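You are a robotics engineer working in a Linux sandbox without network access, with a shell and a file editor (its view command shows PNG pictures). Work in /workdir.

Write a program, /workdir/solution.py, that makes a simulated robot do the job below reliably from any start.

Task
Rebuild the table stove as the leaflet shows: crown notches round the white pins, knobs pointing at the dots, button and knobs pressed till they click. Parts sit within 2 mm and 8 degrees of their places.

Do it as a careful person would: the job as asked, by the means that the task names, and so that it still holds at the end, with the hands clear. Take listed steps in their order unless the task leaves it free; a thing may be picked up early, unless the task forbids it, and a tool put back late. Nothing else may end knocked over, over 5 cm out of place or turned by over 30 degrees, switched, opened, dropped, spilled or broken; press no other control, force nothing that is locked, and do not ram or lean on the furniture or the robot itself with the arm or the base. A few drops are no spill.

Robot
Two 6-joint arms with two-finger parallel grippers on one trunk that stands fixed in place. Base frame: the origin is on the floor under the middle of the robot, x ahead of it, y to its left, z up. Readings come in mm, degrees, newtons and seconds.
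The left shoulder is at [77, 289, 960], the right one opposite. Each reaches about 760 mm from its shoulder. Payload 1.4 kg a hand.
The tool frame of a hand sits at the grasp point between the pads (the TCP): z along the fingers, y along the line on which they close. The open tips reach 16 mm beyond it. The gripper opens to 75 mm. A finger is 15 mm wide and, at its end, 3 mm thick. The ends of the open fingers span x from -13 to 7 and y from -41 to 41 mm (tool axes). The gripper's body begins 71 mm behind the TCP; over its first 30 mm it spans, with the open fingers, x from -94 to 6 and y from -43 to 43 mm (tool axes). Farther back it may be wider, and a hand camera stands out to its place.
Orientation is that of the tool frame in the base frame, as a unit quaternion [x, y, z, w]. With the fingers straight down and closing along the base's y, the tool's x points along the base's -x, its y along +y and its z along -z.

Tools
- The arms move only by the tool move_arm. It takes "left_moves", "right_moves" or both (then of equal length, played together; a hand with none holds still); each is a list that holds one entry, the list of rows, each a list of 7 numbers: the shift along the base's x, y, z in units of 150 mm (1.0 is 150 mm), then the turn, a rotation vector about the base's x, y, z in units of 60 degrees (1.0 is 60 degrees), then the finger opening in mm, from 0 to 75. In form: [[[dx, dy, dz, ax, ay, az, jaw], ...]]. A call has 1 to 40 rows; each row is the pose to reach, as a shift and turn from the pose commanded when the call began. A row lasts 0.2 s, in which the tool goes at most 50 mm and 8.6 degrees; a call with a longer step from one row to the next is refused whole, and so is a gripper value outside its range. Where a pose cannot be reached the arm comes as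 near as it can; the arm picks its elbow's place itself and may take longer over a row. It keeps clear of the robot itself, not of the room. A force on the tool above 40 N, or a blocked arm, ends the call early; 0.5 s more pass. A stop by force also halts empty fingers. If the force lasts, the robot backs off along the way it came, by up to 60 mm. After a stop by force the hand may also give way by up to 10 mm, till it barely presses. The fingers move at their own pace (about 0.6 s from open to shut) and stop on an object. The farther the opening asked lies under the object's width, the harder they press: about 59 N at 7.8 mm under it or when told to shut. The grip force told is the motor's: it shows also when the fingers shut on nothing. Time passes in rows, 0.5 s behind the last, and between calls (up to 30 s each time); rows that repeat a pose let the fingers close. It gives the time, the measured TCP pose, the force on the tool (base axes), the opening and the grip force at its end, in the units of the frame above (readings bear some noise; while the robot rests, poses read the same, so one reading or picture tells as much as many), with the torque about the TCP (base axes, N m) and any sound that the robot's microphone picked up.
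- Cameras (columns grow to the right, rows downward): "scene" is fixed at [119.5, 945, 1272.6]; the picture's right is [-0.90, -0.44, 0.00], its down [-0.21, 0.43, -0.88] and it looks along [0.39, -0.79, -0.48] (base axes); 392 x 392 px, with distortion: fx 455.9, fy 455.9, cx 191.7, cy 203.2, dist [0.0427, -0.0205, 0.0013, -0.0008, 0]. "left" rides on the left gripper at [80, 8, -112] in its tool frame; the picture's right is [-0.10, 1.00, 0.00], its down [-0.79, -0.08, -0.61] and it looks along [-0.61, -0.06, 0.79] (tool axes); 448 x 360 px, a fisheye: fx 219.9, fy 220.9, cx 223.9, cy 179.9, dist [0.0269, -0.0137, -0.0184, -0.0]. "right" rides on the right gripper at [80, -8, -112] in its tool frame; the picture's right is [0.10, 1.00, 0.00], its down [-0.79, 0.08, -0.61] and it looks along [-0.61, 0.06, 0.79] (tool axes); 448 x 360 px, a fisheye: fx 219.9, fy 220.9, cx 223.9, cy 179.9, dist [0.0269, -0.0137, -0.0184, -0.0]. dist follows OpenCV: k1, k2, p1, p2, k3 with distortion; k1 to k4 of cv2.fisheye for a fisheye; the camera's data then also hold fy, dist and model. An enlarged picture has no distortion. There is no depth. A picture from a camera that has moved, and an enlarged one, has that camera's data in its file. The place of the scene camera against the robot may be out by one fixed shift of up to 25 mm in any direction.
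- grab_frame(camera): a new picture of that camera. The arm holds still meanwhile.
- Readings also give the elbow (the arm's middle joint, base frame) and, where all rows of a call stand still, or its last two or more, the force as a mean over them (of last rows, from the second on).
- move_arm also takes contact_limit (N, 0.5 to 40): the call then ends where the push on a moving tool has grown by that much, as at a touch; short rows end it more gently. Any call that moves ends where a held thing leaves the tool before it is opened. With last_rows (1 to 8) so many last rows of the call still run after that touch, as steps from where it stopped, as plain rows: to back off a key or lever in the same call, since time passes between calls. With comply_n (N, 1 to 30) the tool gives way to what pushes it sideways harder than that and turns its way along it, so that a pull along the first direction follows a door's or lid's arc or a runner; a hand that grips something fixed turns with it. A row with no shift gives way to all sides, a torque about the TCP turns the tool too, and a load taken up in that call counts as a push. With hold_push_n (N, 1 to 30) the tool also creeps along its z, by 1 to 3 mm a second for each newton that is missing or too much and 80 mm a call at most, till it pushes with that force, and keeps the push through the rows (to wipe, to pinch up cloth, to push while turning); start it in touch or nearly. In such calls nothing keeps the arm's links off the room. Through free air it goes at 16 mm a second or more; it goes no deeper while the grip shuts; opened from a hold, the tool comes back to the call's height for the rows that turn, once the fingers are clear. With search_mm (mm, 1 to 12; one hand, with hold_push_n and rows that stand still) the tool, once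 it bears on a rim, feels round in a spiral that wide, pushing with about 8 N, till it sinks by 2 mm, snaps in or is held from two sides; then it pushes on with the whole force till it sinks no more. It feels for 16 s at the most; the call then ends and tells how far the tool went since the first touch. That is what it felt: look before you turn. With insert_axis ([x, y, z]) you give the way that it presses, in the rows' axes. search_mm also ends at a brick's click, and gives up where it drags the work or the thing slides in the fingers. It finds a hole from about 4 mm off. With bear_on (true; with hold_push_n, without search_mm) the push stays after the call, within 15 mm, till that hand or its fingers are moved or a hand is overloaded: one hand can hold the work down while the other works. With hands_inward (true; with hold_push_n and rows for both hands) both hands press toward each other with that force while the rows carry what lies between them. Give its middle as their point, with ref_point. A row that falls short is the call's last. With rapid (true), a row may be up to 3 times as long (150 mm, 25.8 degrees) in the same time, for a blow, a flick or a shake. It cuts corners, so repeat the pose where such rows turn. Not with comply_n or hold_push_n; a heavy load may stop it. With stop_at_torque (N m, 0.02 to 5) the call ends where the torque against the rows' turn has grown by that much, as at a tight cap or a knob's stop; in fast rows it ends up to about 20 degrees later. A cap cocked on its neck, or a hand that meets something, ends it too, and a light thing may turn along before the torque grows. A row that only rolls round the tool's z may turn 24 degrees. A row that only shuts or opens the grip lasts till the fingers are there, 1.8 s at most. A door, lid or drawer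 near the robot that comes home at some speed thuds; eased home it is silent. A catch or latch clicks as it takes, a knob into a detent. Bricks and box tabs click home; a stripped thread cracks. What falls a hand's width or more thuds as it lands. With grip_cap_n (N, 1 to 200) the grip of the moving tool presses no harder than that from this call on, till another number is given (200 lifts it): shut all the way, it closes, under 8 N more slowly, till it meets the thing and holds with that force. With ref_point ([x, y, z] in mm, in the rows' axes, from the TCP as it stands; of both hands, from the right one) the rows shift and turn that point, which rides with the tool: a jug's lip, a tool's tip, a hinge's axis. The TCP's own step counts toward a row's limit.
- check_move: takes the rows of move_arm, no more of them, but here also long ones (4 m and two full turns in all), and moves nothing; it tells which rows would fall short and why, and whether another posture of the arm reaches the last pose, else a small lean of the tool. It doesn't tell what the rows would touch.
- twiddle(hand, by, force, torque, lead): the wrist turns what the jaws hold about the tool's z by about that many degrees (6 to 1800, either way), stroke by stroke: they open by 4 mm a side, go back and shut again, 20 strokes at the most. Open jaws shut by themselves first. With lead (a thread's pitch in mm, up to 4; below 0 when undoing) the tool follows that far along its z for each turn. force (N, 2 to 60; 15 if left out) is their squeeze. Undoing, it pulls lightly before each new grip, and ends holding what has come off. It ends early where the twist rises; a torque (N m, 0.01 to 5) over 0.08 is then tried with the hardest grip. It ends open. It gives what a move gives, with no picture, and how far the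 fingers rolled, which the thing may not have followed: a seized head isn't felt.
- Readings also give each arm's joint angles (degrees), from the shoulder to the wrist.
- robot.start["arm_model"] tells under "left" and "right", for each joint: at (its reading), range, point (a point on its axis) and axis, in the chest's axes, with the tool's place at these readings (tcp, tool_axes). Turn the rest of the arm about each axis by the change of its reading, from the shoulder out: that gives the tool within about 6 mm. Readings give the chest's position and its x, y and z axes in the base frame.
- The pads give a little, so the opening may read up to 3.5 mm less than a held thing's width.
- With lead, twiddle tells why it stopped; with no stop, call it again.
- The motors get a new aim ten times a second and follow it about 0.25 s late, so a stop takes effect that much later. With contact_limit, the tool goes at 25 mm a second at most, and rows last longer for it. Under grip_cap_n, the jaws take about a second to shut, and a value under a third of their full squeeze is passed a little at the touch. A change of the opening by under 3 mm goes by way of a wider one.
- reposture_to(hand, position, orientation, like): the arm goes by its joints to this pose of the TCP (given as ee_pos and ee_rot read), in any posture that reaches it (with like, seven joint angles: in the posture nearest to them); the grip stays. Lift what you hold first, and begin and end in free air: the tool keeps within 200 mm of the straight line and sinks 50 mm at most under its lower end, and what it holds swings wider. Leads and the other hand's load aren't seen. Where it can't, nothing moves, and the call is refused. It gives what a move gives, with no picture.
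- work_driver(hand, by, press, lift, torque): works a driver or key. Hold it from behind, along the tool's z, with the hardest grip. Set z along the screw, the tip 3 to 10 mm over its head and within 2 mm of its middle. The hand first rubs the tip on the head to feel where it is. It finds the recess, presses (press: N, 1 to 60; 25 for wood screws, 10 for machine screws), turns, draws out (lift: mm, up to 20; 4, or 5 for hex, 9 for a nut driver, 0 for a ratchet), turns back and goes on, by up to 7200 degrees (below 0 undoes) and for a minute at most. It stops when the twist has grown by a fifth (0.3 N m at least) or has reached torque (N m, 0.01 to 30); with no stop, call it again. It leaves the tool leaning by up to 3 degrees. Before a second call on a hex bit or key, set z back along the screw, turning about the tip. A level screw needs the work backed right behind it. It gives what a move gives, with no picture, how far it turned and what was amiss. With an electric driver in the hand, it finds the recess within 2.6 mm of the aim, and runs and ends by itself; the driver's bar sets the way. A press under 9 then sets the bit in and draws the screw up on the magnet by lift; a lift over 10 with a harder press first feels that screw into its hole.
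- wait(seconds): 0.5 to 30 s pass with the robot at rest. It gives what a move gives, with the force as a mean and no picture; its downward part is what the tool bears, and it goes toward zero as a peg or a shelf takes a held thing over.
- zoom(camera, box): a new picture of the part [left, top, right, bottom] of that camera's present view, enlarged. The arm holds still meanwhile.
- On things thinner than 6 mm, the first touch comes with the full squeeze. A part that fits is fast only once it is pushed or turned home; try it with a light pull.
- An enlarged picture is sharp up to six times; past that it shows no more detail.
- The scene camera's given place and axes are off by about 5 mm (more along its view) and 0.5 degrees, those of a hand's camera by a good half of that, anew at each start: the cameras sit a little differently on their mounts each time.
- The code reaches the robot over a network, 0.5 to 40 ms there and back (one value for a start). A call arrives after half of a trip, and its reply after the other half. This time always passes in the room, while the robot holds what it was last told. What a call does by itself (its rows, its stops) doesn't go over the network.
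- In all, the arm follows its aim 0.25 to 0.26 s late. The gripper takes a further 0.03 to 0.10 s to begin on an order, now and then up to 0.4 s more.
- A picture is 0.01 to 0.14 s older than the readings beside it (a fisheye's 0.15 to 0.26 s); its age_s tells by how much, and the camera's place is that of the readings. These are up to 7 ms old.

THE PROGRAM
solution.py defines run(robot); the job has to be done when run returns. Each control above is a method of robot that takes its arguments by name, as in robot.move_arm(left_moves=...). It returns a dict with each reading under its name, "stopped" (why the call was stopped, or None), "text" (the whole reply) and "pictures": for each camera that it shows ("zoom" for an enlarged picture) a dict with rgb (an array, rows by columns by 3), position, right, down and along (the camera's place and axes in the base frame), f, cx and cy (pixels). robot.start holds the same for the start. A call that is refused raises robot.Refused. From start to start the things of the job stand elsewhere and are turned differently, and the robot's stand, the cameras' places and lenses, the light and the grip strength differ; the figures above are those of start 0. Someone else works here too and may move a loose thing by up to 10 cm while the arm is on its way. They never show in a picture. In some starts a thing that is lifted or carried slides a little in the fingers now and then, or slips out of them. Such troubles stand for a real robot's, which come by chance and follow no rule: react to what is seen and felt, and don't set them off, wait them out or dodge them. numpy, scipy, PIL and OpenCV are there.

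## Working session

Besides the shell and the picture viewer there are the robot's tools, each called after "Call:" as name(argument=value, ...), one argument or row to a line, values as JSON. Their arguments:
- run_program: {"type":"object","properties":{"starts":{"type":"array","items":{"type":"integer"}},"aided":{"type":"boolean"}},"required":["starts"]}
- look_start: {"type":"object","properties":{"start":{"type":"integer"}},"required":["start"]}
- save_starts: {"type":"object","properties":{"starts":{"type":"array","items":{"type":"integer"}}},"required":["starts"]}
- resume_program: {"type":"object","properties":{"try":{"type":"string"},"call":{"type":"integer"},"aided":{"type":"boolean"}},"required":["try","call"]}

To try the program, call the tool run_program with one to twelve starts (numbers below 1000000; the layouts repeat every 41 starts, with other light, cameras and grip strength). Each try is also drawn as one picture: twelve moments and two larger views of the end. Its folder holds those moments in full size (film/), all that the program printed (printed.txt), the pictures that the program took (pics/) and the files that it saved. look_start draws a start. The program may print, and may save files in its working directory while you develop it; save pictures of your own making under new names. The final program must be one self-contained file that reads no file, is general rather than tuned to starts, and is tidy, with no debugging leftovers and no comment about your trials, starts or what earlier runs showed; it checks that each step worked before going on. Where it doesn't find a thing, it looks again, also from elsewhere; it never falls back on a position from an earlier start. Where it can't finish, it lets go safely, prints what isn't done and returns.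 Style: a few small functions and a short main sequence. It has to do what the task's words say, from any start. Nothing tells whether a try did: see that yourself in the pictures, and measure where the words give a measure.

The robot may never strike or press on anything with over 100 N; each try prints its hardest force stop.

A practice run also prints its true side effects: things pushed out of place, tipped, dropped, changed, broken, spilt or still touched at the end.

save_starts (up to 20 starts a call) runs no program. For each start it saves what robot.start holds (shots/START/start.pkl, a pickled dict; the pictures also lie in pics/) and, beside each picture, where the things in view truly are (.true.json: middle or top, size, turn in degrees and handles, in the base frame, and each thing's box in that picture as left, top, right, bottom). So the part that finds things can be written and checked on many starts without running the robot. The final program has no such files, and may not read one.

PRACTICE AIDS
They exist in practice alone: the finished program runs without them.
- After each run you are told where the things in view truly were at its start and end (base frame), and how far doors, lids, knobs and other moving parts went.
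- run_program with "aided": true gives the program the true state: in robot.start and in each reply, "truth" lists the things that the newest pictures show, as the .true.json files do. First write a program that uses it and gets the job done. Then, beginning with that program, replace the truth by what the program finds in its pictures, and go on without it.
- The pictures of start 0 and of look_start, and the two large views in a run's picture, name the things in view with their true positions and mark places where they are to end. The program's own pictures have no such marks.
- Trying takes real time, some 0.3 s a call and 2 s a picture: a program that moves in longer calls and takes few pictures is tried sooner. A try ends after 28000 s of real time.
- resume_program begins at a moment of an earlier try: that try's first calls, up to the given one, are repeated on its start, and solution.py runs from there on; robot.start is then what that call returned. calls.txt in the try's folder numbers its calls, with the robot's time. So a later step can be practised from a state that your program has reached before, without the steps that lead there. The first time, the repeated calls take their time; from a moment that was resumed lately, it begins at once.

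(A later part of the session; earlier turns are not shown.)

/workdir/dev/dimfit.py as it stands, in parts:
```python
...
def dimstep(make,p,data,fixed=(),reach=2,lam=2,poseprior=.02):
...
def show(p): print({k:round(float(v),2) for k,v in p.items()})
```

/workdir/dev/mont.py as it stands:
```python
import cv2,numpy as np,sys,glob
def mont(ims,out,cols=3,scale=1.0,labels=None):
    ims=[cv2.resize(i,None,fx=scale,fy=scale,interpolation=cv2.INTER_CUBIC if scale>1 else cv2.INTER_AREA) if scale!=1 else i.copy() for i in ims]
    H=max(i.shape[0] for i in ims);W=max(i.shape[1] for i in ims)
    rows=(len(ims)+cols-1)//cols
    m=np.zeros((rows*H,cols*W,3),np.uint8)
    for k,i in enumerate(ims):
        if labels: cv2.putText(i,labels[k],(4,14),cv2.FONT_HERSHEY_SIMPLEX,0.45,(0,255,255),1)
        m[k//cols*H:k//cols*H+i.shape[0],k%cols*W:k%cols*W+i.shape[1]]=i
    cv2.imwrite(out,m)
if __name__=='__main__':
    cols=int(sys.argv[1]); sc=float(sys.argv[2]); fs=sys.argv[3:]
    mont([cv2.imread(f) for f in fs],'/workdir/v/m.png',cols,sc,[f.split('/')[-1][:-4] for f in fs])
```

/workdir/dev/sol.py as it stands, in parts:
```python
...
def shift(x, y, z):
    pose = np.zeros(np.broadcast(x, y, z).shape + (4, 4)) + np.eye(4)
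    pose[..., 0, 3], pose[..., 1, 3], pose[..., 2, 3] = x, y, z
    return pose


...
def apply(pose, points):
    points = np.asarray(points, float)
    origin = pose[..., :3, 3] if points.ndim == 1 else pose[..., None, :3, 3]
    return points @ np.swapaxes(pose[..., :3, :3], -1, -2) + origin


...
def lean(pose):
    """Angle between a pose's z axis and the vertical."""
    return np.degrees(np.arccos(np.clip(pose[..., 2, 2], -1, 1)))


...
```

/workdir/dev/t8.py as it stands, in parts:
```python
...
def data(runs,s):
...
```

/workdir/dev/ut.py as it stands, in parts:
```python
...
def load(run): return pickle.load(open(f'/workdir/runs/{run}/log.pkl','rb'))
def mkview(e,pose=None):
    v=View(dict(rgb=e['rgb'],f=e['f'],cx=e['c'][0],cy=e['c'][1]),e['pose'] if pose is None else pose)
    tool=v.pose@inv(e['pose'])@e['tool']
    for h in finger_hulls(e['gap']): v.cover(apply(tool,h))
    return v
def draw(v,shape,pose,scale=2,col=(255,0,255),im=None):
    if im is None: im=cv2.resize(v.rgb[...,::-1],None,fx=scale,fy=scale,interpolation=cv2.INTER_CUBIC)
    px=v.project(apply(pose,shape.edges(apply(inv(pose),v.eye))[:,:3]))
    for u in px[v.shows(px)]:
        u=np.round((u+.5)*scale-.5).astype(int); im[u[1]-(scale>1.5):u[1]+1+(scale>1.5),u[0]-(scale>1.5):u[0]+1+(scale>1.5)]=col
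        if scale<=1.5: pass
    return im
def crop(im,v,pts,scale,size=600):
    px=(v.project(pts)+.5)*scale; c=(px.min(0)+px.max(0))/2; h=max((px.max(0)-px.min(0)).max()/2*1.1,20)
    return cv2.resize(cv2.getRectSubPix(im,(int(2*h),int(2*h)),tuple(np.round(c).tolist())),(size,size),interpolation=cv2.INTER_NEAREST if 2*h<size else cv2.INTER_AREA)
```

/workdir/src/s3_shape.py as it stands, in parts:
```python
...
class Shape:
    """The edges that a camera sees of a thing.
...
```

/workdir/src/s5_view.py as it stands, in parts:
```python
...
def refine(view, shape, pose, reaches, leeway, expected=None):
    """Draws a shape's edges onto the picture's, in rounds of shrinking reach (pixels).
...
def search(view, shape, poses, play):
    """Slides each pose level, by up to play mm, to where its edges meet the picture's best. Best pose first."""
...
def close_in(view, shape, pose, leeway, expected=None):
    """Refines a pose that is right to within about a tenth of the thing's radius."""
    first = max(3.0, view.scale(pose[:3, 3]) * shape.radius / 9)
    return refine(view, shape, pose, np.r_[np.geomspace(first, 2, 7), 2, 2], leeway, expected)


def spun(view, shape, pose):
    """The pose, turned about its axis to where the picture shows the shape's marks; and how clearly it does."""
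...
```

```bash
cd /workdir; cat dev/parts.py; echo ------; cat dev/parts2.py; echo ------; cat dev/dimfit.py; echo -----; cat dev/ut.py
```

```text
from dimfit import *
def crown(p):
    g=type('o',(),p)
    prof=[(g.hole,0,0),(g.sp,0,0),(g.sp,g.z0,0),(g.R,g.z0),(g.R,g.z1-g.c),(g.R-g.c,g.z1),(g.hub,g.z1,0),(g.hub,g.z2-g.c2),(g.hub-g.c2,g.z2),(g.hole,g.z2)]
    z=g.z1+.05
    return Shape([(0,0,prof)],[[(g.R-1.2,g.w,z),(g.d,g.w,z),(g.d,-g.w,z),(g.R-1.2,-g.w,z)]],notch=g.w+.3)
def ring(p):
    g=type('o',(),p)
    return Shape([(0,0,[(g.r,0),(g.R,0),(g.R,g.h-g.c,0),(g.R-g.c,g.h),(g.r+g.c2,g.h),(g.r,g.h-g.c2,0)])])
def cap(p):
    g=type('o',(),p)
    return Shape([(0,0,[(0,0),(g.sp,0),(g.sp,g.z0,0),(g.R,g.z0),(g.R,g.z1),(g.R*.7,g.z2-(g.z2-g.z1)*.49,0),(g.R*.35,g.z2-(g.z2-g.z1)*.12,0),(0,g.z2)])])
def knob(p):
    g=type('o',(),p); z=g.z2+g.t
    return Shape([(0,0,[(0,0),(g.R,0),(g.R,g.z0),(g.r0,g.z1,0),(g.r1,g.z2-g.c,0),(g.r1-g.c2,g.z2),(0,g.z2)])],[[(g.a,g.w,z),(g.b,g.w,z),(g.b,-g.w,z),(g.a,-g.w,z),(g.a,g.w,z)]])
def button(p):
    g=type('o',(),p)
    return Shape([(0,0,[(0,0),(g.R-g.c0,0,0),(g.R,g.c0,0),(g.R,g.h-g.c,0),(g.R-g.c2,g.h,0),(0,g.h)])])
def support(p):
    g=type('o',(),p); a=np.arange(0,361,15.)+g.ph
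    legs=[(g.w,apply(turn('z',k*90+45),[(g.L,0,g.z0),(g.L,0,g.h-g.c),(g.L-g.c,0,g.h),(g.tip,0,g.h2)])) for k in range(4)]
    return Shape(wires=legs+[(g.w2,np.c_[g.R*cos(a),g.R*sin(a),g.z+0*a])])
M={'large burner crown':(crown,dict(R=28.95,hub=14.5,hole=7.6,sp=11,z0=12,z1=20,z2=25.5,c=1,c2=1,w=2.75,d=21),('R','z2','sp')),
'small burner crown':(crown,dict(R=23.95,hub=10,hole=4.9,sp=8,z0=12,z1=20,z2=25.5,c=1,c2=1,w=2.75,d=16),('R','z2','sp')),
'large flame ring':(ring,dict(R=20.95,r=15.1,h=11,c=.5,c2=.8),('R',)),
'small flame ring':(ring,dict(R=15.95,r=10.6,h=11,c=.5,c2=.8),('R',)),
'large stove cap':(cap,dict(R=25.95,sp=7,z0=6,z1=10,z2=12),('R','sp','z2','z1')),
'small stove cap':(cap,dict(R=20.95,sp=4.5,z0=6,z1=10,z2=12),('R','sp','z2','z1')),
'stove knob':(knob,dict(R=13.95,z0=3,z1=4.5,r0=12,r1=11.5,c=1.5,c2=1.2,z2=20,t=.6,a=0,b=10.5,w=1),('R',)),
'spark button':(button,dict(R=8.97,c0=.5,c=2,c2=1.5,h=17),('R',)),
'stove pan support':(support,dict(R=63.8,z=25,w=2.5,w2=2.5,L=63.64,z0=0,h=50,h2=50,c=3,tip=30,ph=0),('L','z0','ph'))}
def attitudes(name):
    if 'support' in name: return np.array([turn('z',d)@turn('y',t)@turn('z',y-d) for t,n in ((0,1),(8,6)) for d in np.arange(n)*360/n for y in np.arange(0,90,7.5)])
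    ts=[(0,1),(12,6),(24,10),(34,12)]+[(92,20)]*('knob' in name or 'button' in name)
    return np.array([turn('z',d)@turn('y',t)@turn('z',-d) for t,n in ts for d in np.arange(n)*360/n])
def find(v,name,sh,c,play=10,top=4):
    P=shift(*c)@attitudes(name)@shift(*-sh.middle)
    fs=[close_in(v,sh,p,(8,8,8,6,6,6)) for p in search(v,sh,P,play)[:top]]
    f=max(fs,key=lambda f:f.score); m=0
    if len(sh.marks):
        p,m=spun(v,sh,f.pose); f=refine(v,sh,p,(5,4,3,2,2),(5,)*6)
    return f,m
if __name__=='__main__':
    es=[e for r in ('012_start1','012_start27','012_start14','012_start26') for e in load(r) if e['kind']=='look' and e['tag'] and e['tag'][0]=='close']
    for name in [n for n in M if any(a in n for a in sys.argv[1:])]:
        make,p,fixed=M[name]; sh=make(p); data=[]
        for e in es:
            if e['tag'][1]==name:
                v=mkview(e); t=time.time(); f,m=find(v,name,sh,e['tag'][2])
                print(name,'%.2f %.2f m %.2f tilt %.0f/%d yaw %.0f/%d'%(f.score,f.seen,m,lean(f.pose),e['tag'][3],heading(f.pose),e['tag'][4]),apply(f.pose,sh.middle)-e['tag'][2],'%.1fs'%(time.time()-t))
                if f.seen>.75 and f.score>.25: data.append((v,f.pose))
        if not data: continue
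        for it in range(7): p,data=dimstep(make,p,data,fixed,[6,5,4,3,3,2,2][it],poseprior=.1)
        show(p); sh=make(p); print([round(float(refine(v,sh,P,(2,2),(1,)*6).score),2) for v,P in data])
        pickle.dump((p,[crop(draw(v,sh,P,2),v,apply(P,sh.points),2,450) for v,P in data]),open(f'/tmp/{name}.pkl','wb'))
------
from parts import *
es=[e for r in ('012_start1','012_start27','012_start14','012_start26') for e in load(r) if e['kind']=='look' and e['tag'] and e['tag'][0]=='close']
M['stove knob'][1].update(z0=3,z1=5,r0=12,r1=11.5,c=1,c2=1,z2=20,t=.6,a=0,b=11,w=1)
M['large burner crown'][1].update(z0=12,z1=20,z2=25.5,w=3,d=21); M['small burner crown'][1].update(z0=12.5,z1=20.5,w=3,d=16)
def up(v,name,sh,c):
    fs=[]
    for dz in (-6,-3,0,3,6):
        A=np.array([turn('z',y) for y in np.arange(0,90,5.)]) if 'support' in name else np.eye(4)[None]
        p=search(v,sh,shift(c[0],c[1],c[2]+dz)@A@shift(*-sh.middle),22)[0]
        f=close_in(v,sh,p,(.3,.3,3,6,6,6))
        if len(sh.marks): f=refine(v,sh,spun(v,sh,f.pose)[0],(5,4,3,2,2),(.5,.5,5,5,5,5))
        fs.append(f)
    return max(fs,key=lambda f:f.score)
for name in [n for n in M if any(a in n for a in sys.argv[1:])]:
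    make,p,fixed=M[name]; vs=[(mkview(e),e['tag'][2]) for e in es if e['tag'][1]==name and e['tag'][3]==0]
    for rnd in range(2):
        sh=make(p); fs=[(v,up(v,name,sh,c)) for v,c in vs]; data=[(v,f.pose) for v,f in fs if f.seen>.75 and f.score>.22]
        if not data: break
        for it in range(6): p,data=dimstep(make,p,data,fixed,[8,6,4,3,2,2][it],poseprior=np.tile([3,3,.1,.05,.05,.05],len(data)))
    if not data: continue
    print(name); show(p); sh=make(p); print([(round(float(refine(v,sh,P,(2,2),(1,)*6).score),2),round(float(P[2,3]),1),round(float(lean(P)),1)) for v,P in data])
    def big(v,P):
        im=cv2.resize(cv2.convertScaleAbs(255*(v.rgb[...,::-1]/255.)**.6),None,fx=2,fy=2,interpolation=cv2.INTER_CUBIC)
        return crop(draw(v,sh,P,2,im=im),v,apply(P,sh.points),2,450)
    pickle.dump((p,[big(v,P) for v,P in data]),open(f'/tmp/{name}.pkl','wb'))
------
from ut import *
from scipy.spatial import cKDTree
def dimstep(make,p,data,fixed=(),reach=2,lam=2,poseprior=.02):
    keys=[k for k in p if k not in fixed]; sh=make(p); alt=[make({**p,k:p[k]+0.02}) for k in keys]; A=[];b=[]
    for m,(v,P) in enumerate(data):
        eye=apply(inv(P),v.eye); E=sh.edges(eye); px,n=v.trace(P,E); off,w=v.nearest_edges(px,n,reach)
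        G=np.stack([((v.project(apply(P,E[:,:3]+.01*a))-px)*n).sum(1)/.01 for a in np.eye(3)],1)
        M=np.zeros((len(E),len(keys)+6*len(data))); M[:,len(keys)+6*m:len(keys)+6*m+6]=np.c_[np.radians(np.cross(E[:,:3],G)),G]
        for q,s2 in enumerate(alt):
            E2=s2.edges(eye); d,i=cKDTree(E2[:,:3]).query(E[:,:3]); M[:,q]=np.where(d<.06,(G*(E2[i,:3]-E[:,:3])).sum(1)/.02,0)
        w=np.sqrt(w/(1+(off/(.3*reach))**2)); A.append(M*w[:,None]); b.append(off*w)
    A=np.vstack(A);b=np.concatenate(b); x=np.linalg.solve(A.T@A+np.diag(np.r_[np.ones(len(keys))*lam,np.ones(6*len(data))*poseprior]),A.T@b)
    p={**p,**{k:p[k]+x[q] for q,k in enumerate(keys)}}
    return p,[(v,P@from_twist(x[len(keys)+6*m:len(keys)+6*m+6])) for m,(v,P) in enumerate(data)]
def show(p): print({k:round(float(v),2) for k,v in p.items()})
-----
from sol import *
import pickle,sys,time,glob
from mont import mont
np.set_printoptions(precision=2, suppress=True, linewidth=170)
def load(run): return pickle.load(open(f'/workdir/runs/{run}/log.pkl','rb'))
def mkview(e,pose=None):
    v=View(dict(rgb=e['rgb'],f=e['f'],cx=e['c'][0],cy=e['c'][1]),e['pose'] if pose is None else pose)
    tool=v.pose@inv(e['pose'])@e['tool']
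    for h in finger_hulls(e['gap']): v.cover(apply(tool,h))
    return v
def draw(v,shape,pose,scale=2,col=(255,0,255),im=None):
    if im is None: im=cv2.resize(v.rgb[...,::-1],None,fx=scale,fy=scale,interpolation=cv2.INTER_CUBIC)
    px=v.project(apply(pose,shape.edges(apply(inv(pose),v.eye))[:,:3]))
    for u in px[v.shows(px)]:
        u=np.round((u+.5)*scale-.5).astype(int); im[u[1]-(scale>1.5):u[1]+1+(scale>1.5),u[0]-(scale>1.5):u[0]+1+(scale>1.5)]=col
        if scale<=1.5: pass
    return im
def crop(im,v,pts,scale,size=600):
    px=(v.project(pts)+.5)*scale; c=(px.min(0)+px.max(0))/2; h=max((px.max(0)-px.min(0)).max()/2*1.1,20)
    return cv2.resize(cv2.getRectSubPix(im,(int(2*h),int(2*h)),tuple(np.round(c).tolist())),(size,size),interpolation=cv2.INTER_NEAREST if 2*h<size else cv2.INTER_AREA)
```

```bash
cd /workdir; cat dev/e8.py; echo ------; cat dev/dbg0.py; echo -----; cat dev/t11.py; cat dev/t12.py
```

```text
def sight(arm, tools, spots, terrain):
    """For each tool pose, which of the spots its camera shows well: near, steeply, past the fingers and unhidden."""
    cameras = tools @ arm.lens
    x, y, z = np.moveaxis(apply(inv(cameras), spots), -1, 0)
    i, j = np.nonzero((abs(x) < 0.66 * z) & (y < -0.15 * z) & (y > -0.85 * z))
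    rays = cameras[i, :3, 3] - spots[j]
    good = norm(rays, axis=1) < np.minimum(430, rays[:, 2] / 0.7)
    for part in (0.1, 0.2, 0.35, 0.55):
        good &= terrain.depth(spots[j] + part * rays, 6) < 0
    shown = np.zeros(x.shape, np.float32)
    shown[i[good], j[good]] = 1
    return shown

def grasp(psi,beta,h,off=0):
    return turn('z',psi)@shift(off,0,h)@turn('y',-beta)@FINGERS_DOWN@shift(-3,0,-12)

def run(robot):
    arms=[Arm(robot,'left'),Arm(robot,'right')]
    try:
        stove,side=study_stove(arms)
        print(stove[:3,3],heading(stove),side,[a.flaws for a in arms],time.time()-T0,time.process_time())
        LOG.append(dict(kind='cal',stove=stove,side=side,flaws=[a.flaws for a in arms]))
        fixed=[PLATFORM,apply(stove,block(-148,115,-181,181,0))]+leaflet_room(*apply(stove,STOVE_MIDDLE)[:2])
        terrain=Terrain(fixed); high=Terrain(fixed,830)
        spots=Terrain.places(752)[85:395:15,150:760:15].reshape(-1,3)
        spots=spots[(terrain.depth(spots,6)<0)&(np.hypot(spots[:,0]-60,abs(spots[:,1])-300)<740)]
        weight=np.ones(len(spots)); truth={}
        for arm in arms:
            joints,tools=lookouts(arm,terrain,14000); shown=sight(arm,tools,spots,terrain); mine=np.where(spots[:,1]*arm.foot[1]>0,1,.2)
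            print(len(joints),len(spots),(shown.max(0)>0).mean(),time.process_time())
            while True:
                gain=shown@(weight*mine); k=(gain*(1-abs(joints-arm.joints).max(1)/600)).argmax()
                if gain[k]<6: break
                arm.travel(tools[k],high); arm.tag=('tile',gain[k])
                seen=spots[shown[k]>0]
                arm.look(np.vstack([seen+d for d in block(-25,25,-25,25,0)])); weight[shown[k]>0]=0
                for t in LAST['truth'] if isinstance(LAST['truth'],list) else LAST['truth']['things']: truth[t['name'],tuple(t['centre'])]=t
            park(arm,high)
        print('unseen',weight.sum(),time.time()-T0,time.process_time())
        LOG.append(dict(kind='truth',truth=list(truth.values())))
        ts=[t for t in truth.values() if t['name']=='table stove'][0]
        W=shift(*apply(stove,STOVE_MIDDLE)[:2],0)@turn('z',(heading(stove)-ts['yaw']+45)%90-45)@shift(-ts['centre'][0],-ts['centre'][1],0)
        print('W',to_twist(W))
        things=sorted([t for t in truth.values() if t['name'] not in ('table stove','stove leaflet','burner board','support board')],key=lambda t:t['centre'][1])
        last=None
        for t in things:
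            c=apply(W,t['centre']); big='support' in t['name']; arm=arms[0] if big else arms[1]
            if last not in (None,arm): park(last,high)
            last=arm
            psi,beta=np.meshgrid(np.arange(0,360,10.),np.arange(-30,61,10.)); psi,beta=psi.ravel(),beta.ravel()
            T=shift(c[0],c[1],c[2]+(110 if big else 62))@grasp(psi,beta,0); q=arm.joints_for(T)
            cost=np.where((arm.leeway(q)>2)&(terrain.depth(apply(T,hand_points(75)),16).max(1)<-10)&(apply(T,hand_points(75))[...,2].min(1)>805),(q[:,5]/60)**2,1e3)
            for want in (0,35):
                k=(cost+((beta-want)/15)**2).argmin()
                if cost[k]>500: print('no pose',t['name']); continue
                cost+=3*np.exp(-((q[:,5]-q[k,5])/40)**2)
                arm.travel(T[k],Terrain(fixed,790)); arm.tag=('close',t['name'],c,t['tilt'],t['yaw'],beta[k]); r=t['size'][0]/2+8
                arm.look(np.array([c+[r*cos(a),r*sin(a),z] for a in range(0,360,30) for z in (-t['size'][2]/2,t['size'][2]/2)]))
        for arm in arms:
            park(arm,high)
            for g in (75,30):
                arm.set_jaw(g,4); arm.tag=('fingers',g)
                arm.look(apply(arm.tool,[(x,y*(g/2+8),z) for x in (-10,10) for y in (1,-1) for z in (-15,20)]))
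        print(time.time()-T0,time.process_time())
    finally: save()
------
# ---- development hooks
import pickle, time
np.set_printoptions(precision=2, suppress=True, linewidth=170)
LOG=[]; T0=time.time()
_look=Arm.look
def look(self,points):
    v=_look(self,points); LOG.append(dict(kind='look',side=self.side,rgb=v.rgb,f=v.focal,c=v.centre,pose=v.pose.copy(),reading=self.reading.copy(),gap=self.gap,flaws=self.flaws.copy(),mount=self.mount,tool=self.tool,tag=getattr(self,'tag',None))); v.n=len(LOG)-1; return v
Arm.look=look
_play=Arm.play
def play(self,readings,**o):
    r=_play(self,readings,**o); d=apart(self.reading,readings[-1])
    if r['stopped'] or d[0]>6 or 'reach' in r['text'] or 'short' in r['text']: print('  !move',self.side,r['stopped'],np.array(d),self.joints,[l for l in r['text'].split('\n') if not l.startswith(('left_','right_','chest','clock','left joints','right joints'))])
    return r
Arm.play=play
LAST={}
class Spy:
    def __init__(s,r): s.r=r; s.start=r.start; s.Refused=r.Refused
    def __getattr__(s,n):
        def f(**k):
            o=getattr(s.r,n)(**k); LAST.update(o); return o
        return f
_init=Arm.__init__
Arm.__init__=lambda s,r,side:_init(s,Spy(r),side)
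def save():
    pickle.dump(LOG,open('log.pkl','wb'))
_fs=find_stove
def find_stove(view,sides=(1,-1)):
    r=_fs(view,sides)
    if r: LOG[view.n]['stove']=(inv(view.pose)@r[0].pose,r[0].certainty,r[1])
    else: print('no stove in',view.n)
    return r
-----
from ut import *
class R: pass
def fake_arms(run):
    r=R(); r.start=pickle.load(open(f'/workdir/shots/{run.split("start")[1]}/start.pkl','rb')); return [Arm(r,'left'),Arm(r,'right')]
if __name__=='__main__':
  for run in sys.argv[1:]:
    L=load(run); arms=fake_arms(run); sg={a:[] for a in arms}; ci=[i for i,e in enumerate(L) if e['kind']=='cal'][0]
    for e in L[:ci]:
        a=arms[e['side']=='right']; v=mkview(e); f=find_stove(v)
        if f: a.reading=e['reading']; sg[a].append(sighting(a,v,f[0]))
    t=time.time(); S=calibrate(sg,L[ci]['stove']); print(run,apply(S,STOVE_MIDDLE),heading(S),time.time()-t)
    for a in arms:
        q,P,W=map(np.array,zip(*sg[a])); tw=to_twist(inv(a.tool_at(q)@a.lens@P)@S); print(np.sqrt((tw**2).mean(0)),a.flaws)
    L[ci].update(stove=S,flaws=[a.flaws for a in arms])
    for e in L:
        if e['kind']=='look':
            a=arms[e['side']=='right']; a.reading=e['reading']; e.update(tool=a.tool,pose=a.tool@a.lens,flaws=a.flaws)
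    pickle.dump(L,open(f'/workdir/runs/{run}/log.pkl','wb'))
from ut import *
def mosaic(L,z=750):
    P=Terrain.places(z)[60:430,120:790]; out=np.zeros(P.shape[:2]+(3,),np.uint8); best=np.zeros(P.shape[:2]); n=0
    for e in L:
        if e['kind']=='look' and e['tag'] and e['tag'][0]=='tile':
            v=mkview(e); px=v.project(P.reshape(-1,3)); ok=(v.shows(px)&(px>3).all(1)&(px<444).all(1)).reshape(P.shape[:2]); n+=1
            im=cv2.remap(v.rgb,px.reshape(P.shape[:2]+(2,)).astype(np.float32),None,cv2.INTER_LINEAR)
            q=ok*(v.eye[2]-z)/norm(P-v.eye,axis=2)**2; out[q>best]=im[q>best]; best=np.maximum(best,q)
    print(n); return out[::-1,::-1,::-1]
mont([mosaic(load(r)) for r in sys.argv[1:]],'/workdir/v/m.png',2,1)
```

View /workdir/start0/pics/000_scene.png

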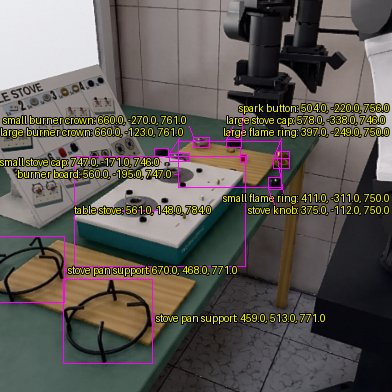

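```bash
cd /workdir; ls shots/0/pics shots/0; python3 -c "
import json
d=json.load(open('shots/0/pics/000_scene.true.json'))
print(json.dumps(d)[:3500])
"; cd dev; python3 -c "
from ut import *
for r in ('012_start1','012_start27','012_start14','012_start26'):
    L=load(r)
    for e in L:
        if e['kind']=='truth':
            for t in e['truth']: print(r,t['name'],t['centre'],t['size'],t.get('tilt'),t.get('yaw'))
    break
"
```

```text
shots/0:
pics
start.pkl

shots/0/pics:
000_left.json
000_left.png
000_left.true.json
000_right.json
000_right.png
000_right.true.json
000_scene.json
000_scene.png
000_scene.true.json
{"time_s": 0.0, "things": [{"name": "table stove", "centre": [561.0, 148.0, 784.0], "size": [360.0, 260.0, 89.0], "yaw": -90.0, "tilt": 0, "foot_top_z": [740.0, 829.0], "box": [74, 156, 245, 266]}, {"name": "large burner crown", "centre": [660.0, -123.0, 761.0], "size": [58.0, 58.0, 26.0], "yaw": 60.0, "tilt": 0, "foot_top_z": [748.0, 773.0], "box": [169, 153, 189, 161]}, {"name": "large flame ring", "centre": [397.0, -249.0, 750.0], "size": [42.0, 42.0, 11.0], "yaw": -180.0, "tilt": 12, "foot_top_z": [740.0, 760.0], "box": [273, 158, 289, 168]}, {"name": "large stove cap", "centre": [578.0, -338.0, 746.0], "size": [52.0, 52.0, 12.0], "yaw": 42.0, "tilt": 0, "foot_top_z": [740.0, 752.0], "box": [226, 139, 241, 147]}, {"name": "stove pan support", "centre": [670.0, 468.0, 771.0], "size": [135.0, 135.0, 53.0], "yaw": -28.0, "tilt": 5, "foot_top_z": [738.0, 803.0], "box": [-13, 236, 64, 302]}, {"name": "small burner crown", "centre": [660.0, -270.0, 761.0], "size": [48.0, 48.0, 26.0], "yaw": -160.0, "tilt": 0, "foot_top_z": [748.0, 773.0], "box": [193, 137, 209, 147]}, {"name": "small flame ring", "centre": [411.0, -311.0, 750.0], "size": [32.0, 32.0, 11.0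], "yaw": -135.0, "tilt": 17, "foot_top_z": [740.0, 761.0], "box": [277, 151, 289, 158]}, {"name": "small stove cap", "centre": [747.0, -171.0, 746.0], "size": [42.0, 42.0, 12.0], "yaw": 129.0, "tilt": 0, "foot_top_z": [740.0, 752.0], "box": [154, 148, 168, 156]}, {"name": "stove pan support", "centre": [459.0, 513.0, 771.0], "size": [135.0, 135.0, 53.0], "yaw": 162.0, "tilt": 5, "foot_top_z": [738.0, 803.0], "box": [63, 279, 152, 363]}, {"name": "stove knob", "centre": [489.0, -94.0, 758.0], "size": [28.0, 28.0, 21.0], "yaw": 75.0, "tilt": 0, "foot_top_z": [748.0, 769.0]}, {"name": "stove knob", "centre": [375.0, -112.0, 750.0], "size": [28.0, 28.0, 21.0], "yaw": 27.0, "tilt": 0, "foot_top_z": [740.0, 761.0], "box": [268, 177, 281, 189]}, {"name": "spark button", "centre": [504.0, -220.0, 756.0], "size": [18.0, 18.0, 17.0], "yaw": -169.0, "tilt": 0, "foot_top_z": [748.0, 765.0], "box": [240, 154, 246, 162]}, {"name": "burner board", "centre": [560.0, -195.0, 747.0], "size": [220.0, 290.0, 15.0], "yaw": -90.0, "tilt": 0, "foot_top_z": [740.0, 755.0], "box": [178, 141, 281, 187]}]}
012_start1 table stove [436.0, 181.0, 784.0] [360.0, 260.0, 89.0] 0 -89.0
012_start1 large burner crown [496.0, -59.0, 761.0] [58.0, 58.0, 26.0] 0 26.0
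012_start1 large flame ring [439.0, -185.0, 753.0] [42.0, 42.0, 11.0] 0 -71.0
012_start1 large stove cap [333.0, -170.0, 754.0] [52.0, 52.0, 12.0] 0 45.0
012_start1 stove pan support [542.0, 552.0, 771.0] [135.0, 135.0, 53.0] 5 -137.0
012_start1 small burner crown [539.0, -289.0, 753.0] [48.0, 48.0, 26.0] 0 -58.0
012_start1 small flame ring [460.0, -283.0, 745.0] [32.0, 32.0, 11.0] 0 173.0
012_start1 small stove cap [364.0, -314.0, 746.0] [42.0, 42.0, 12.0] 0 -167.0
012_start1 stove pan support [333.0, 571.0, 771.0] [135.0, 135.0, 53.0] 5 108.0
012_start1 stove knob [341.0, -70.0, 758.0] [28.0, 28.0, 21.0] 0 -73.0
012_start1 stove knob [268.0, -159.0, 758.0] [28.0, 28.0, 21.0] 0 90.0
012_start1 spark button [387.0, -274.0, 749.0] [18.0, 18.0, 17.0] 87 -8.0
012_start1 support board [424.0, 478.0, 744.0] [170.0, 320.0, 8.0] 0 -90.0
012_start1 burner board [410.0, -145.0, 747.0] [220.0, 290.0, 15.0] 0 -90.0
012_start1 stove leaflet [687.0, 167.0, 873.0] [420.0, 193.0, 265.0] 0 -90.0
```

```bash
cd /workdir/dev; cat mont.py; python3 -c "
from ut import *
es=[e for r in ('012_start1','012_start27','012_start14','012_start26') for e in load(r) if e['kind']=='look' and e['tag'] and e['tag'][0]=='close' and 'knob' in e['tag'][1]]
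ims=[]
for e in es:
    print(e['tag'])
    ims.append(cv2.convertScaleAbs(255*(e['rgb'][...,::-1]/255.)**.6))
mont(ims[:12],'/workdir/v/m.png',4,.9)
"
```

```text
import cv2,numpy as np,sys,glob
def mont(ims,out,cols=3,scale=1.0,labels=None):
    ims=[cv2.resize(i,None,fx=scale,fy=scale,interpolation=cv2.INTER_CUBIC if scale>1 else cv2.INTER_AREA) if scale!=1 else i.copy() for i in ims]
    H=max(i.shape[0] for i in ims);W=max(i.shape[1] for i in ims)
    rows=(len(ims)+cols-1)//cols
    m=np.zeros((rows*H,cols*W,3),np.uint8)
    for k,i in enumerate(ims):
        if labels: cv2.putText(i,labels[k],(4,14),cv2.FONT_HERSHEY_SIMPLEX,0.45,(0,255,255),1)
        m[k//cols*H:k//cols*H+i.shape[0],k%cols*W:k%cols*W+i.shape[1]]=i
    cv2.imwrite(out,m)
if __name__=='__main__':
    cols=int(sys.argv[1]); sc=float(sys.argv[2]); fs=sys.argv[3:]
    mont([cv2.imread(f) for f in fs],'/workdir/v/m.png',cols,sc,[f.split('/')[-1][:-4] for f in fs])
('close', 'stove knob', array([ 273.76, -157.13,  758.  ]), 0, 90.0, np.float64(0.0))
('close', 'stove knob', array([ 273.76, -157.13,  758.  ]), 0, 90.0, np.float64(40.0))
('close', 'stove knob', array([345.88, -67.41, 758.  ]), 0, -73.0, np.float64(0.0))
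('close', 'stove knob', array([345.88, -67.41, 758.  ]), 0, -73.0, np.float64(40.0))
('close', 'stove knob', array([ 335.99, -204.69,  758.  ]), 0, 90.0, np.float64(0.0))
('close', 'stove knob', array([ 335.99, -204.69,  758.  ]), 0, 90.0, np.float64(30.0))
('close', 'stove knob', array([390.94,  -8.96, 754.  ]), 88, -87.0, np.float64(0.0))
('close', 'stove knob', array([390.94,  -8.96, 754.  ]), 88, -87.0, np.float64(0.0))
('close', 'stove knob', array([ 356.65, -136.42,  758.  ]), 0, -117.0, np.float64(0.0))
('close', 'stove knob', array([ 356.65, -136.42,  758.  ]), 0, -117.0, np.float64(40.0))
('close', 'stove knob', array([368.86, -66.28, 758.  ]), 0, -80.0, np.float64(0.0))
('close', 'stove knob', array([368.86, -66.28, 758.  ]), 0, -80.0, np.float64(40.0))
('close', 'stove knob', array([ 375.38, -297.33,  758.  ]), 0, -77.0, np.float64(0.0))
('close', 'stove knob', array([ 375.38, -297.33,  758.  ]), 0, -77.0, np.float64(30.0))
('close', 'stove knob', array([ 398.52, -122.35,  758.  ]), 0, -175.0, np.float64(0.0))
('close', 'stove knob', array([ 398.52, -122.35,  758.  ]), 0, -175.0, np.float64(40.0))
```

View /workdir/v/m.png

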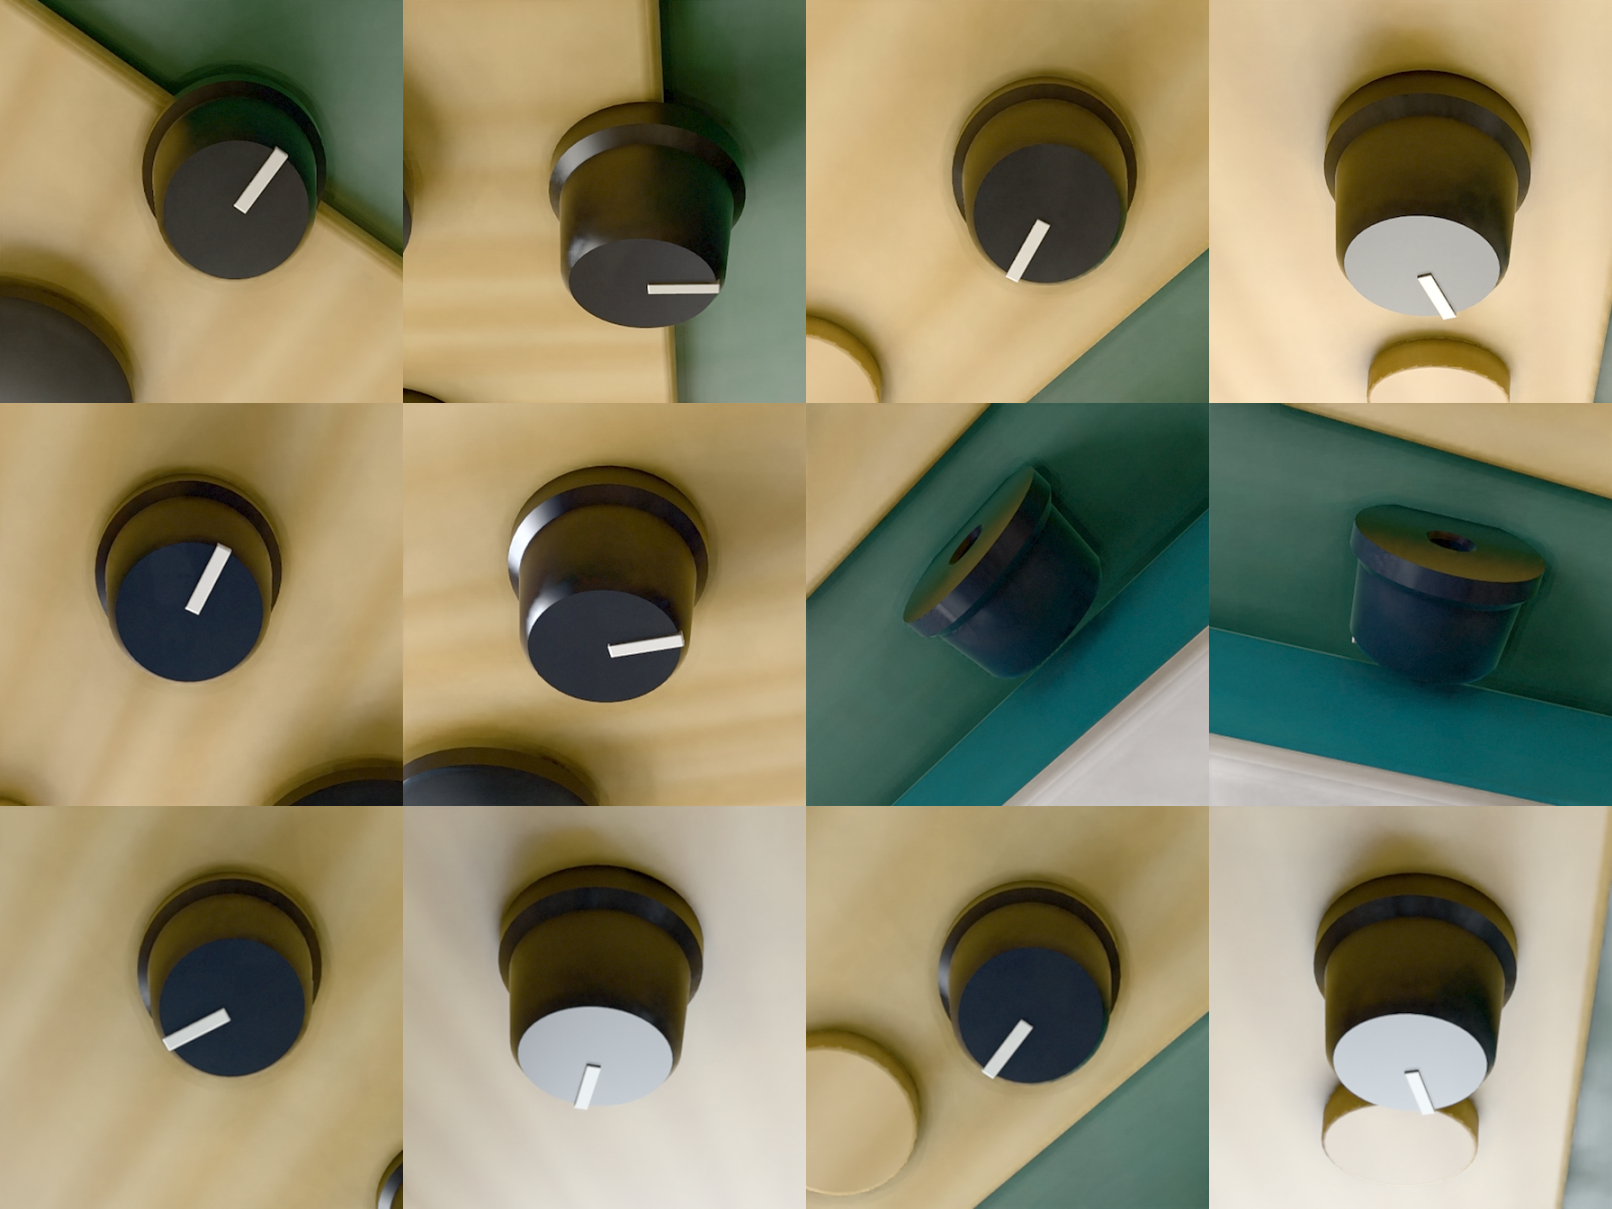

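```bash
cd /workdir/dev; cat > parts3.py <<'E'
from parts import *
es=[e for r in ('012_start1','012_start27','012_start14','012_start26') for e in load(r) if e['kind']=='look' and e['tag'] and e['tag'][0]=='close']
def big(v,sh,P):
    im=cv2.resize(cv2.convertScaleAbs(255*(v.rgb[...,::-1]/255.)**.6),None,fx=2,fy=2,interpolation=cv2.INTER_CUBIC)
    return crop(draw(v,sh,P,2,im=im),v,apply(P,sh.points),2,400)
def knob(p):
    g=type('o',(),p); z=g.z2+g.t
    return Shape([(0,0,[(0,0),(g.R,0),(g.R,g.z0),(g.r0,g.z1),(g.r1,g.z2-g.c,0),(g.top,g.z2),(0,g.z2)])],[[(g.a,g.w,z),(g.b,g.w,z),(g.b,-g.w,z),(g.a,-g.w,z),(g.a,g.w,z)]])
if __name__=='__main__':
    p=dict(R=13.95,z0=4,z1=6,r0=12,r1=11.2,c=2,top=9.8,z2=20,t=.6,a=1,b=10,w=.9)
    vs=[(mkview(e),e['tag'][2]) for e in es if e['tag'][1]=='stove knob' and e['tag'][3]==0]
    for rnd in range(2):
        sh=knob(p); data=[]
        for v,c in vs:
            fs=[]
            for dz in (-2,0,2):
                P=search(v,sh,shift(c[0],c[1],748+dz)[None],25)[0]
                f=close_in(v,sh,P,(.3,.3,3,6,6,2)); f=refine(v,sh,spun(v,sh,f.pose)[0],(5,4,3,2,2),(.5,.5,5,5,5,2)); fs.append(f)
            f=max(fs,key=lambda f:f.score); print(round(f.score,2),f.pose[2,3].round(1),end='; ')
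            if f.score>.25 and f.seen>.75: data.append((v,f.pose))
        for it in range(6): p,data=dimstep(knob,p,data,('R',),[8,6,4,3,2,2][it],poseprior=np.tile([3,3,.1,.05,.05,.5],len(data)))
        print(); show(p)
    sh=knob(p); print([(round(float(refine(v,sh,P,(2,2),(1,)*6).score),2),round(float(P[2,3]),1),round(float(lean(P)),1)) for v,P in data])
    mont([big(v,sh,P) for v,P in data][:12],'/workdir/v/m.png',4,1)
E
python3 parts3.py
```

```text
0.16 753.5; 0.27 753.0; 0.17 749.2; 0.13 748.2; 0.15 750.3; 0.16 750.1; 0.18 747.7; 0.13 751.3; 0.27 742.5; 0.13 750.9; 0.09 747.9; 0.1 748.8; 0.17 749.9; 0.14 749.4; 
{'R': 13.95, 'z0': 3.52, 'z1': 6.15, 'r0': 12.16, 'r1': 11.57, 'c': 3.43, 'top': 9.91, 'z2': 19.19, 't': 0.45, 'a': 1.66, 'b': 9.7, 'w': 0.64}
0.16 745.3; 0.19 751.0; 0.26 744.3; 0.12 742.4; 0.17 745.1; 0.19 748.3; 0.17 746.3; 0.13 747.3; 0.26 742.9; 0.09 746.5; 0.11 748.4; 0.11 749.5; 0.19 748.5; 0.13 745.3; 
{'R': 13.95, 'z0': -0.0, 'z1': 4.33, 'r0': 13.57, 'r1': 12.3, 'c': 4.61, 'top': 9.92, 'z2': 14.67, 't': 0.75, 'a': 1.72, 'b': 9.42, 'w': 0.83}
[(0.34, 747.9, 1.2), (0.33, 746.9, 0.5)]
```

View /workdir/v/m.png

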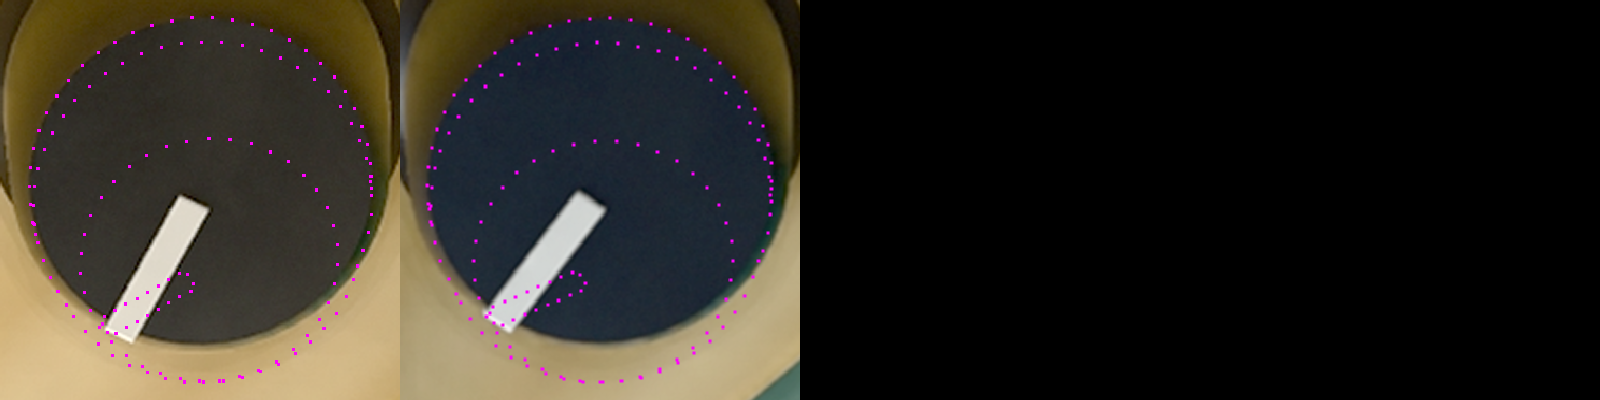

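```bash
cd /workdir/dev; python3 - <<'E'
import re
s=open('parts3.py').read()
s=s.replace("p=dict(R=13.95,z0=4,z1=6,r0=12,r1=11.2,c=2,top=9.8,z2=20,t=.6,a=1,b=10,w=.9)","p=dict(R=17,z0=4.5,z1=7,r0=14.5,r1=13.7,c=2.5,top=12,z2=20,t=.6,a=1,b=12.5,w=1.1)").replace("data,('R',),","data,(),")
open('parts3.py','w').write(s)
E
python3 parts3.py
```

```text
0.47 748.3; 0.46 750.9; 0.58 753.3; 0.47 752.0; 0.48 748.5; 0.22 747.7; 0.45 749.7; 0.46 750.3; 0.47 751.7; 0.47 750.6; 0.08 747.5; 0.41 753.8; 0.46 756.1; 0.45 752.9; 
{'R': 16.6, 'z0': 3.92, 'z1': 6.18, 'r0': 14.7, 'r1': 13.71, 'c': 2.53, 'top': 12.26, 'z2': 20.54, 't': 0.53, 'a': 0.95, 'b': 12.75, 'w': 1.16}
0.81 751.6; 0.77 750.0; 0.86 751.9; 0.86 751.1; 0.84 752.3; 0.87 751.3; 0.82 750.8; 0.81 749.3; 0.78 750.8; 0.84 749.7; 0.09 751.2; 0.73 752.9; 0.78 753.1; 0.78 752.0; 
{'R': 16.51, 'z0': 3.9, 'z1': 6.0, 'r0': 14.61, 'r1': 13.69, 'c': 2.88, 'top': 12.18, 'z2': 20.43, 't': 0.52, 'a': 0.95, 'b': 12.69, 'w': 1.19}
[(0.82, 752.7, 0.5), (0.8, 750.6, 0.4), (0.86, 752.8, 0.6), (0.89, 751.7, 0.5), (0.85, 753.3, 0.8), (0.9, 752.0, 0.6), (0.85, 751.9, 0.6), (0.82, 749.9, 0.2), (0.81, 751.9, 0.6), (0.84, 750.3, 0.1), (0.75, 753.7, 0.4), (0.82, 754.2, 0.5), (0.83, 752.6, 0.4)]
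```

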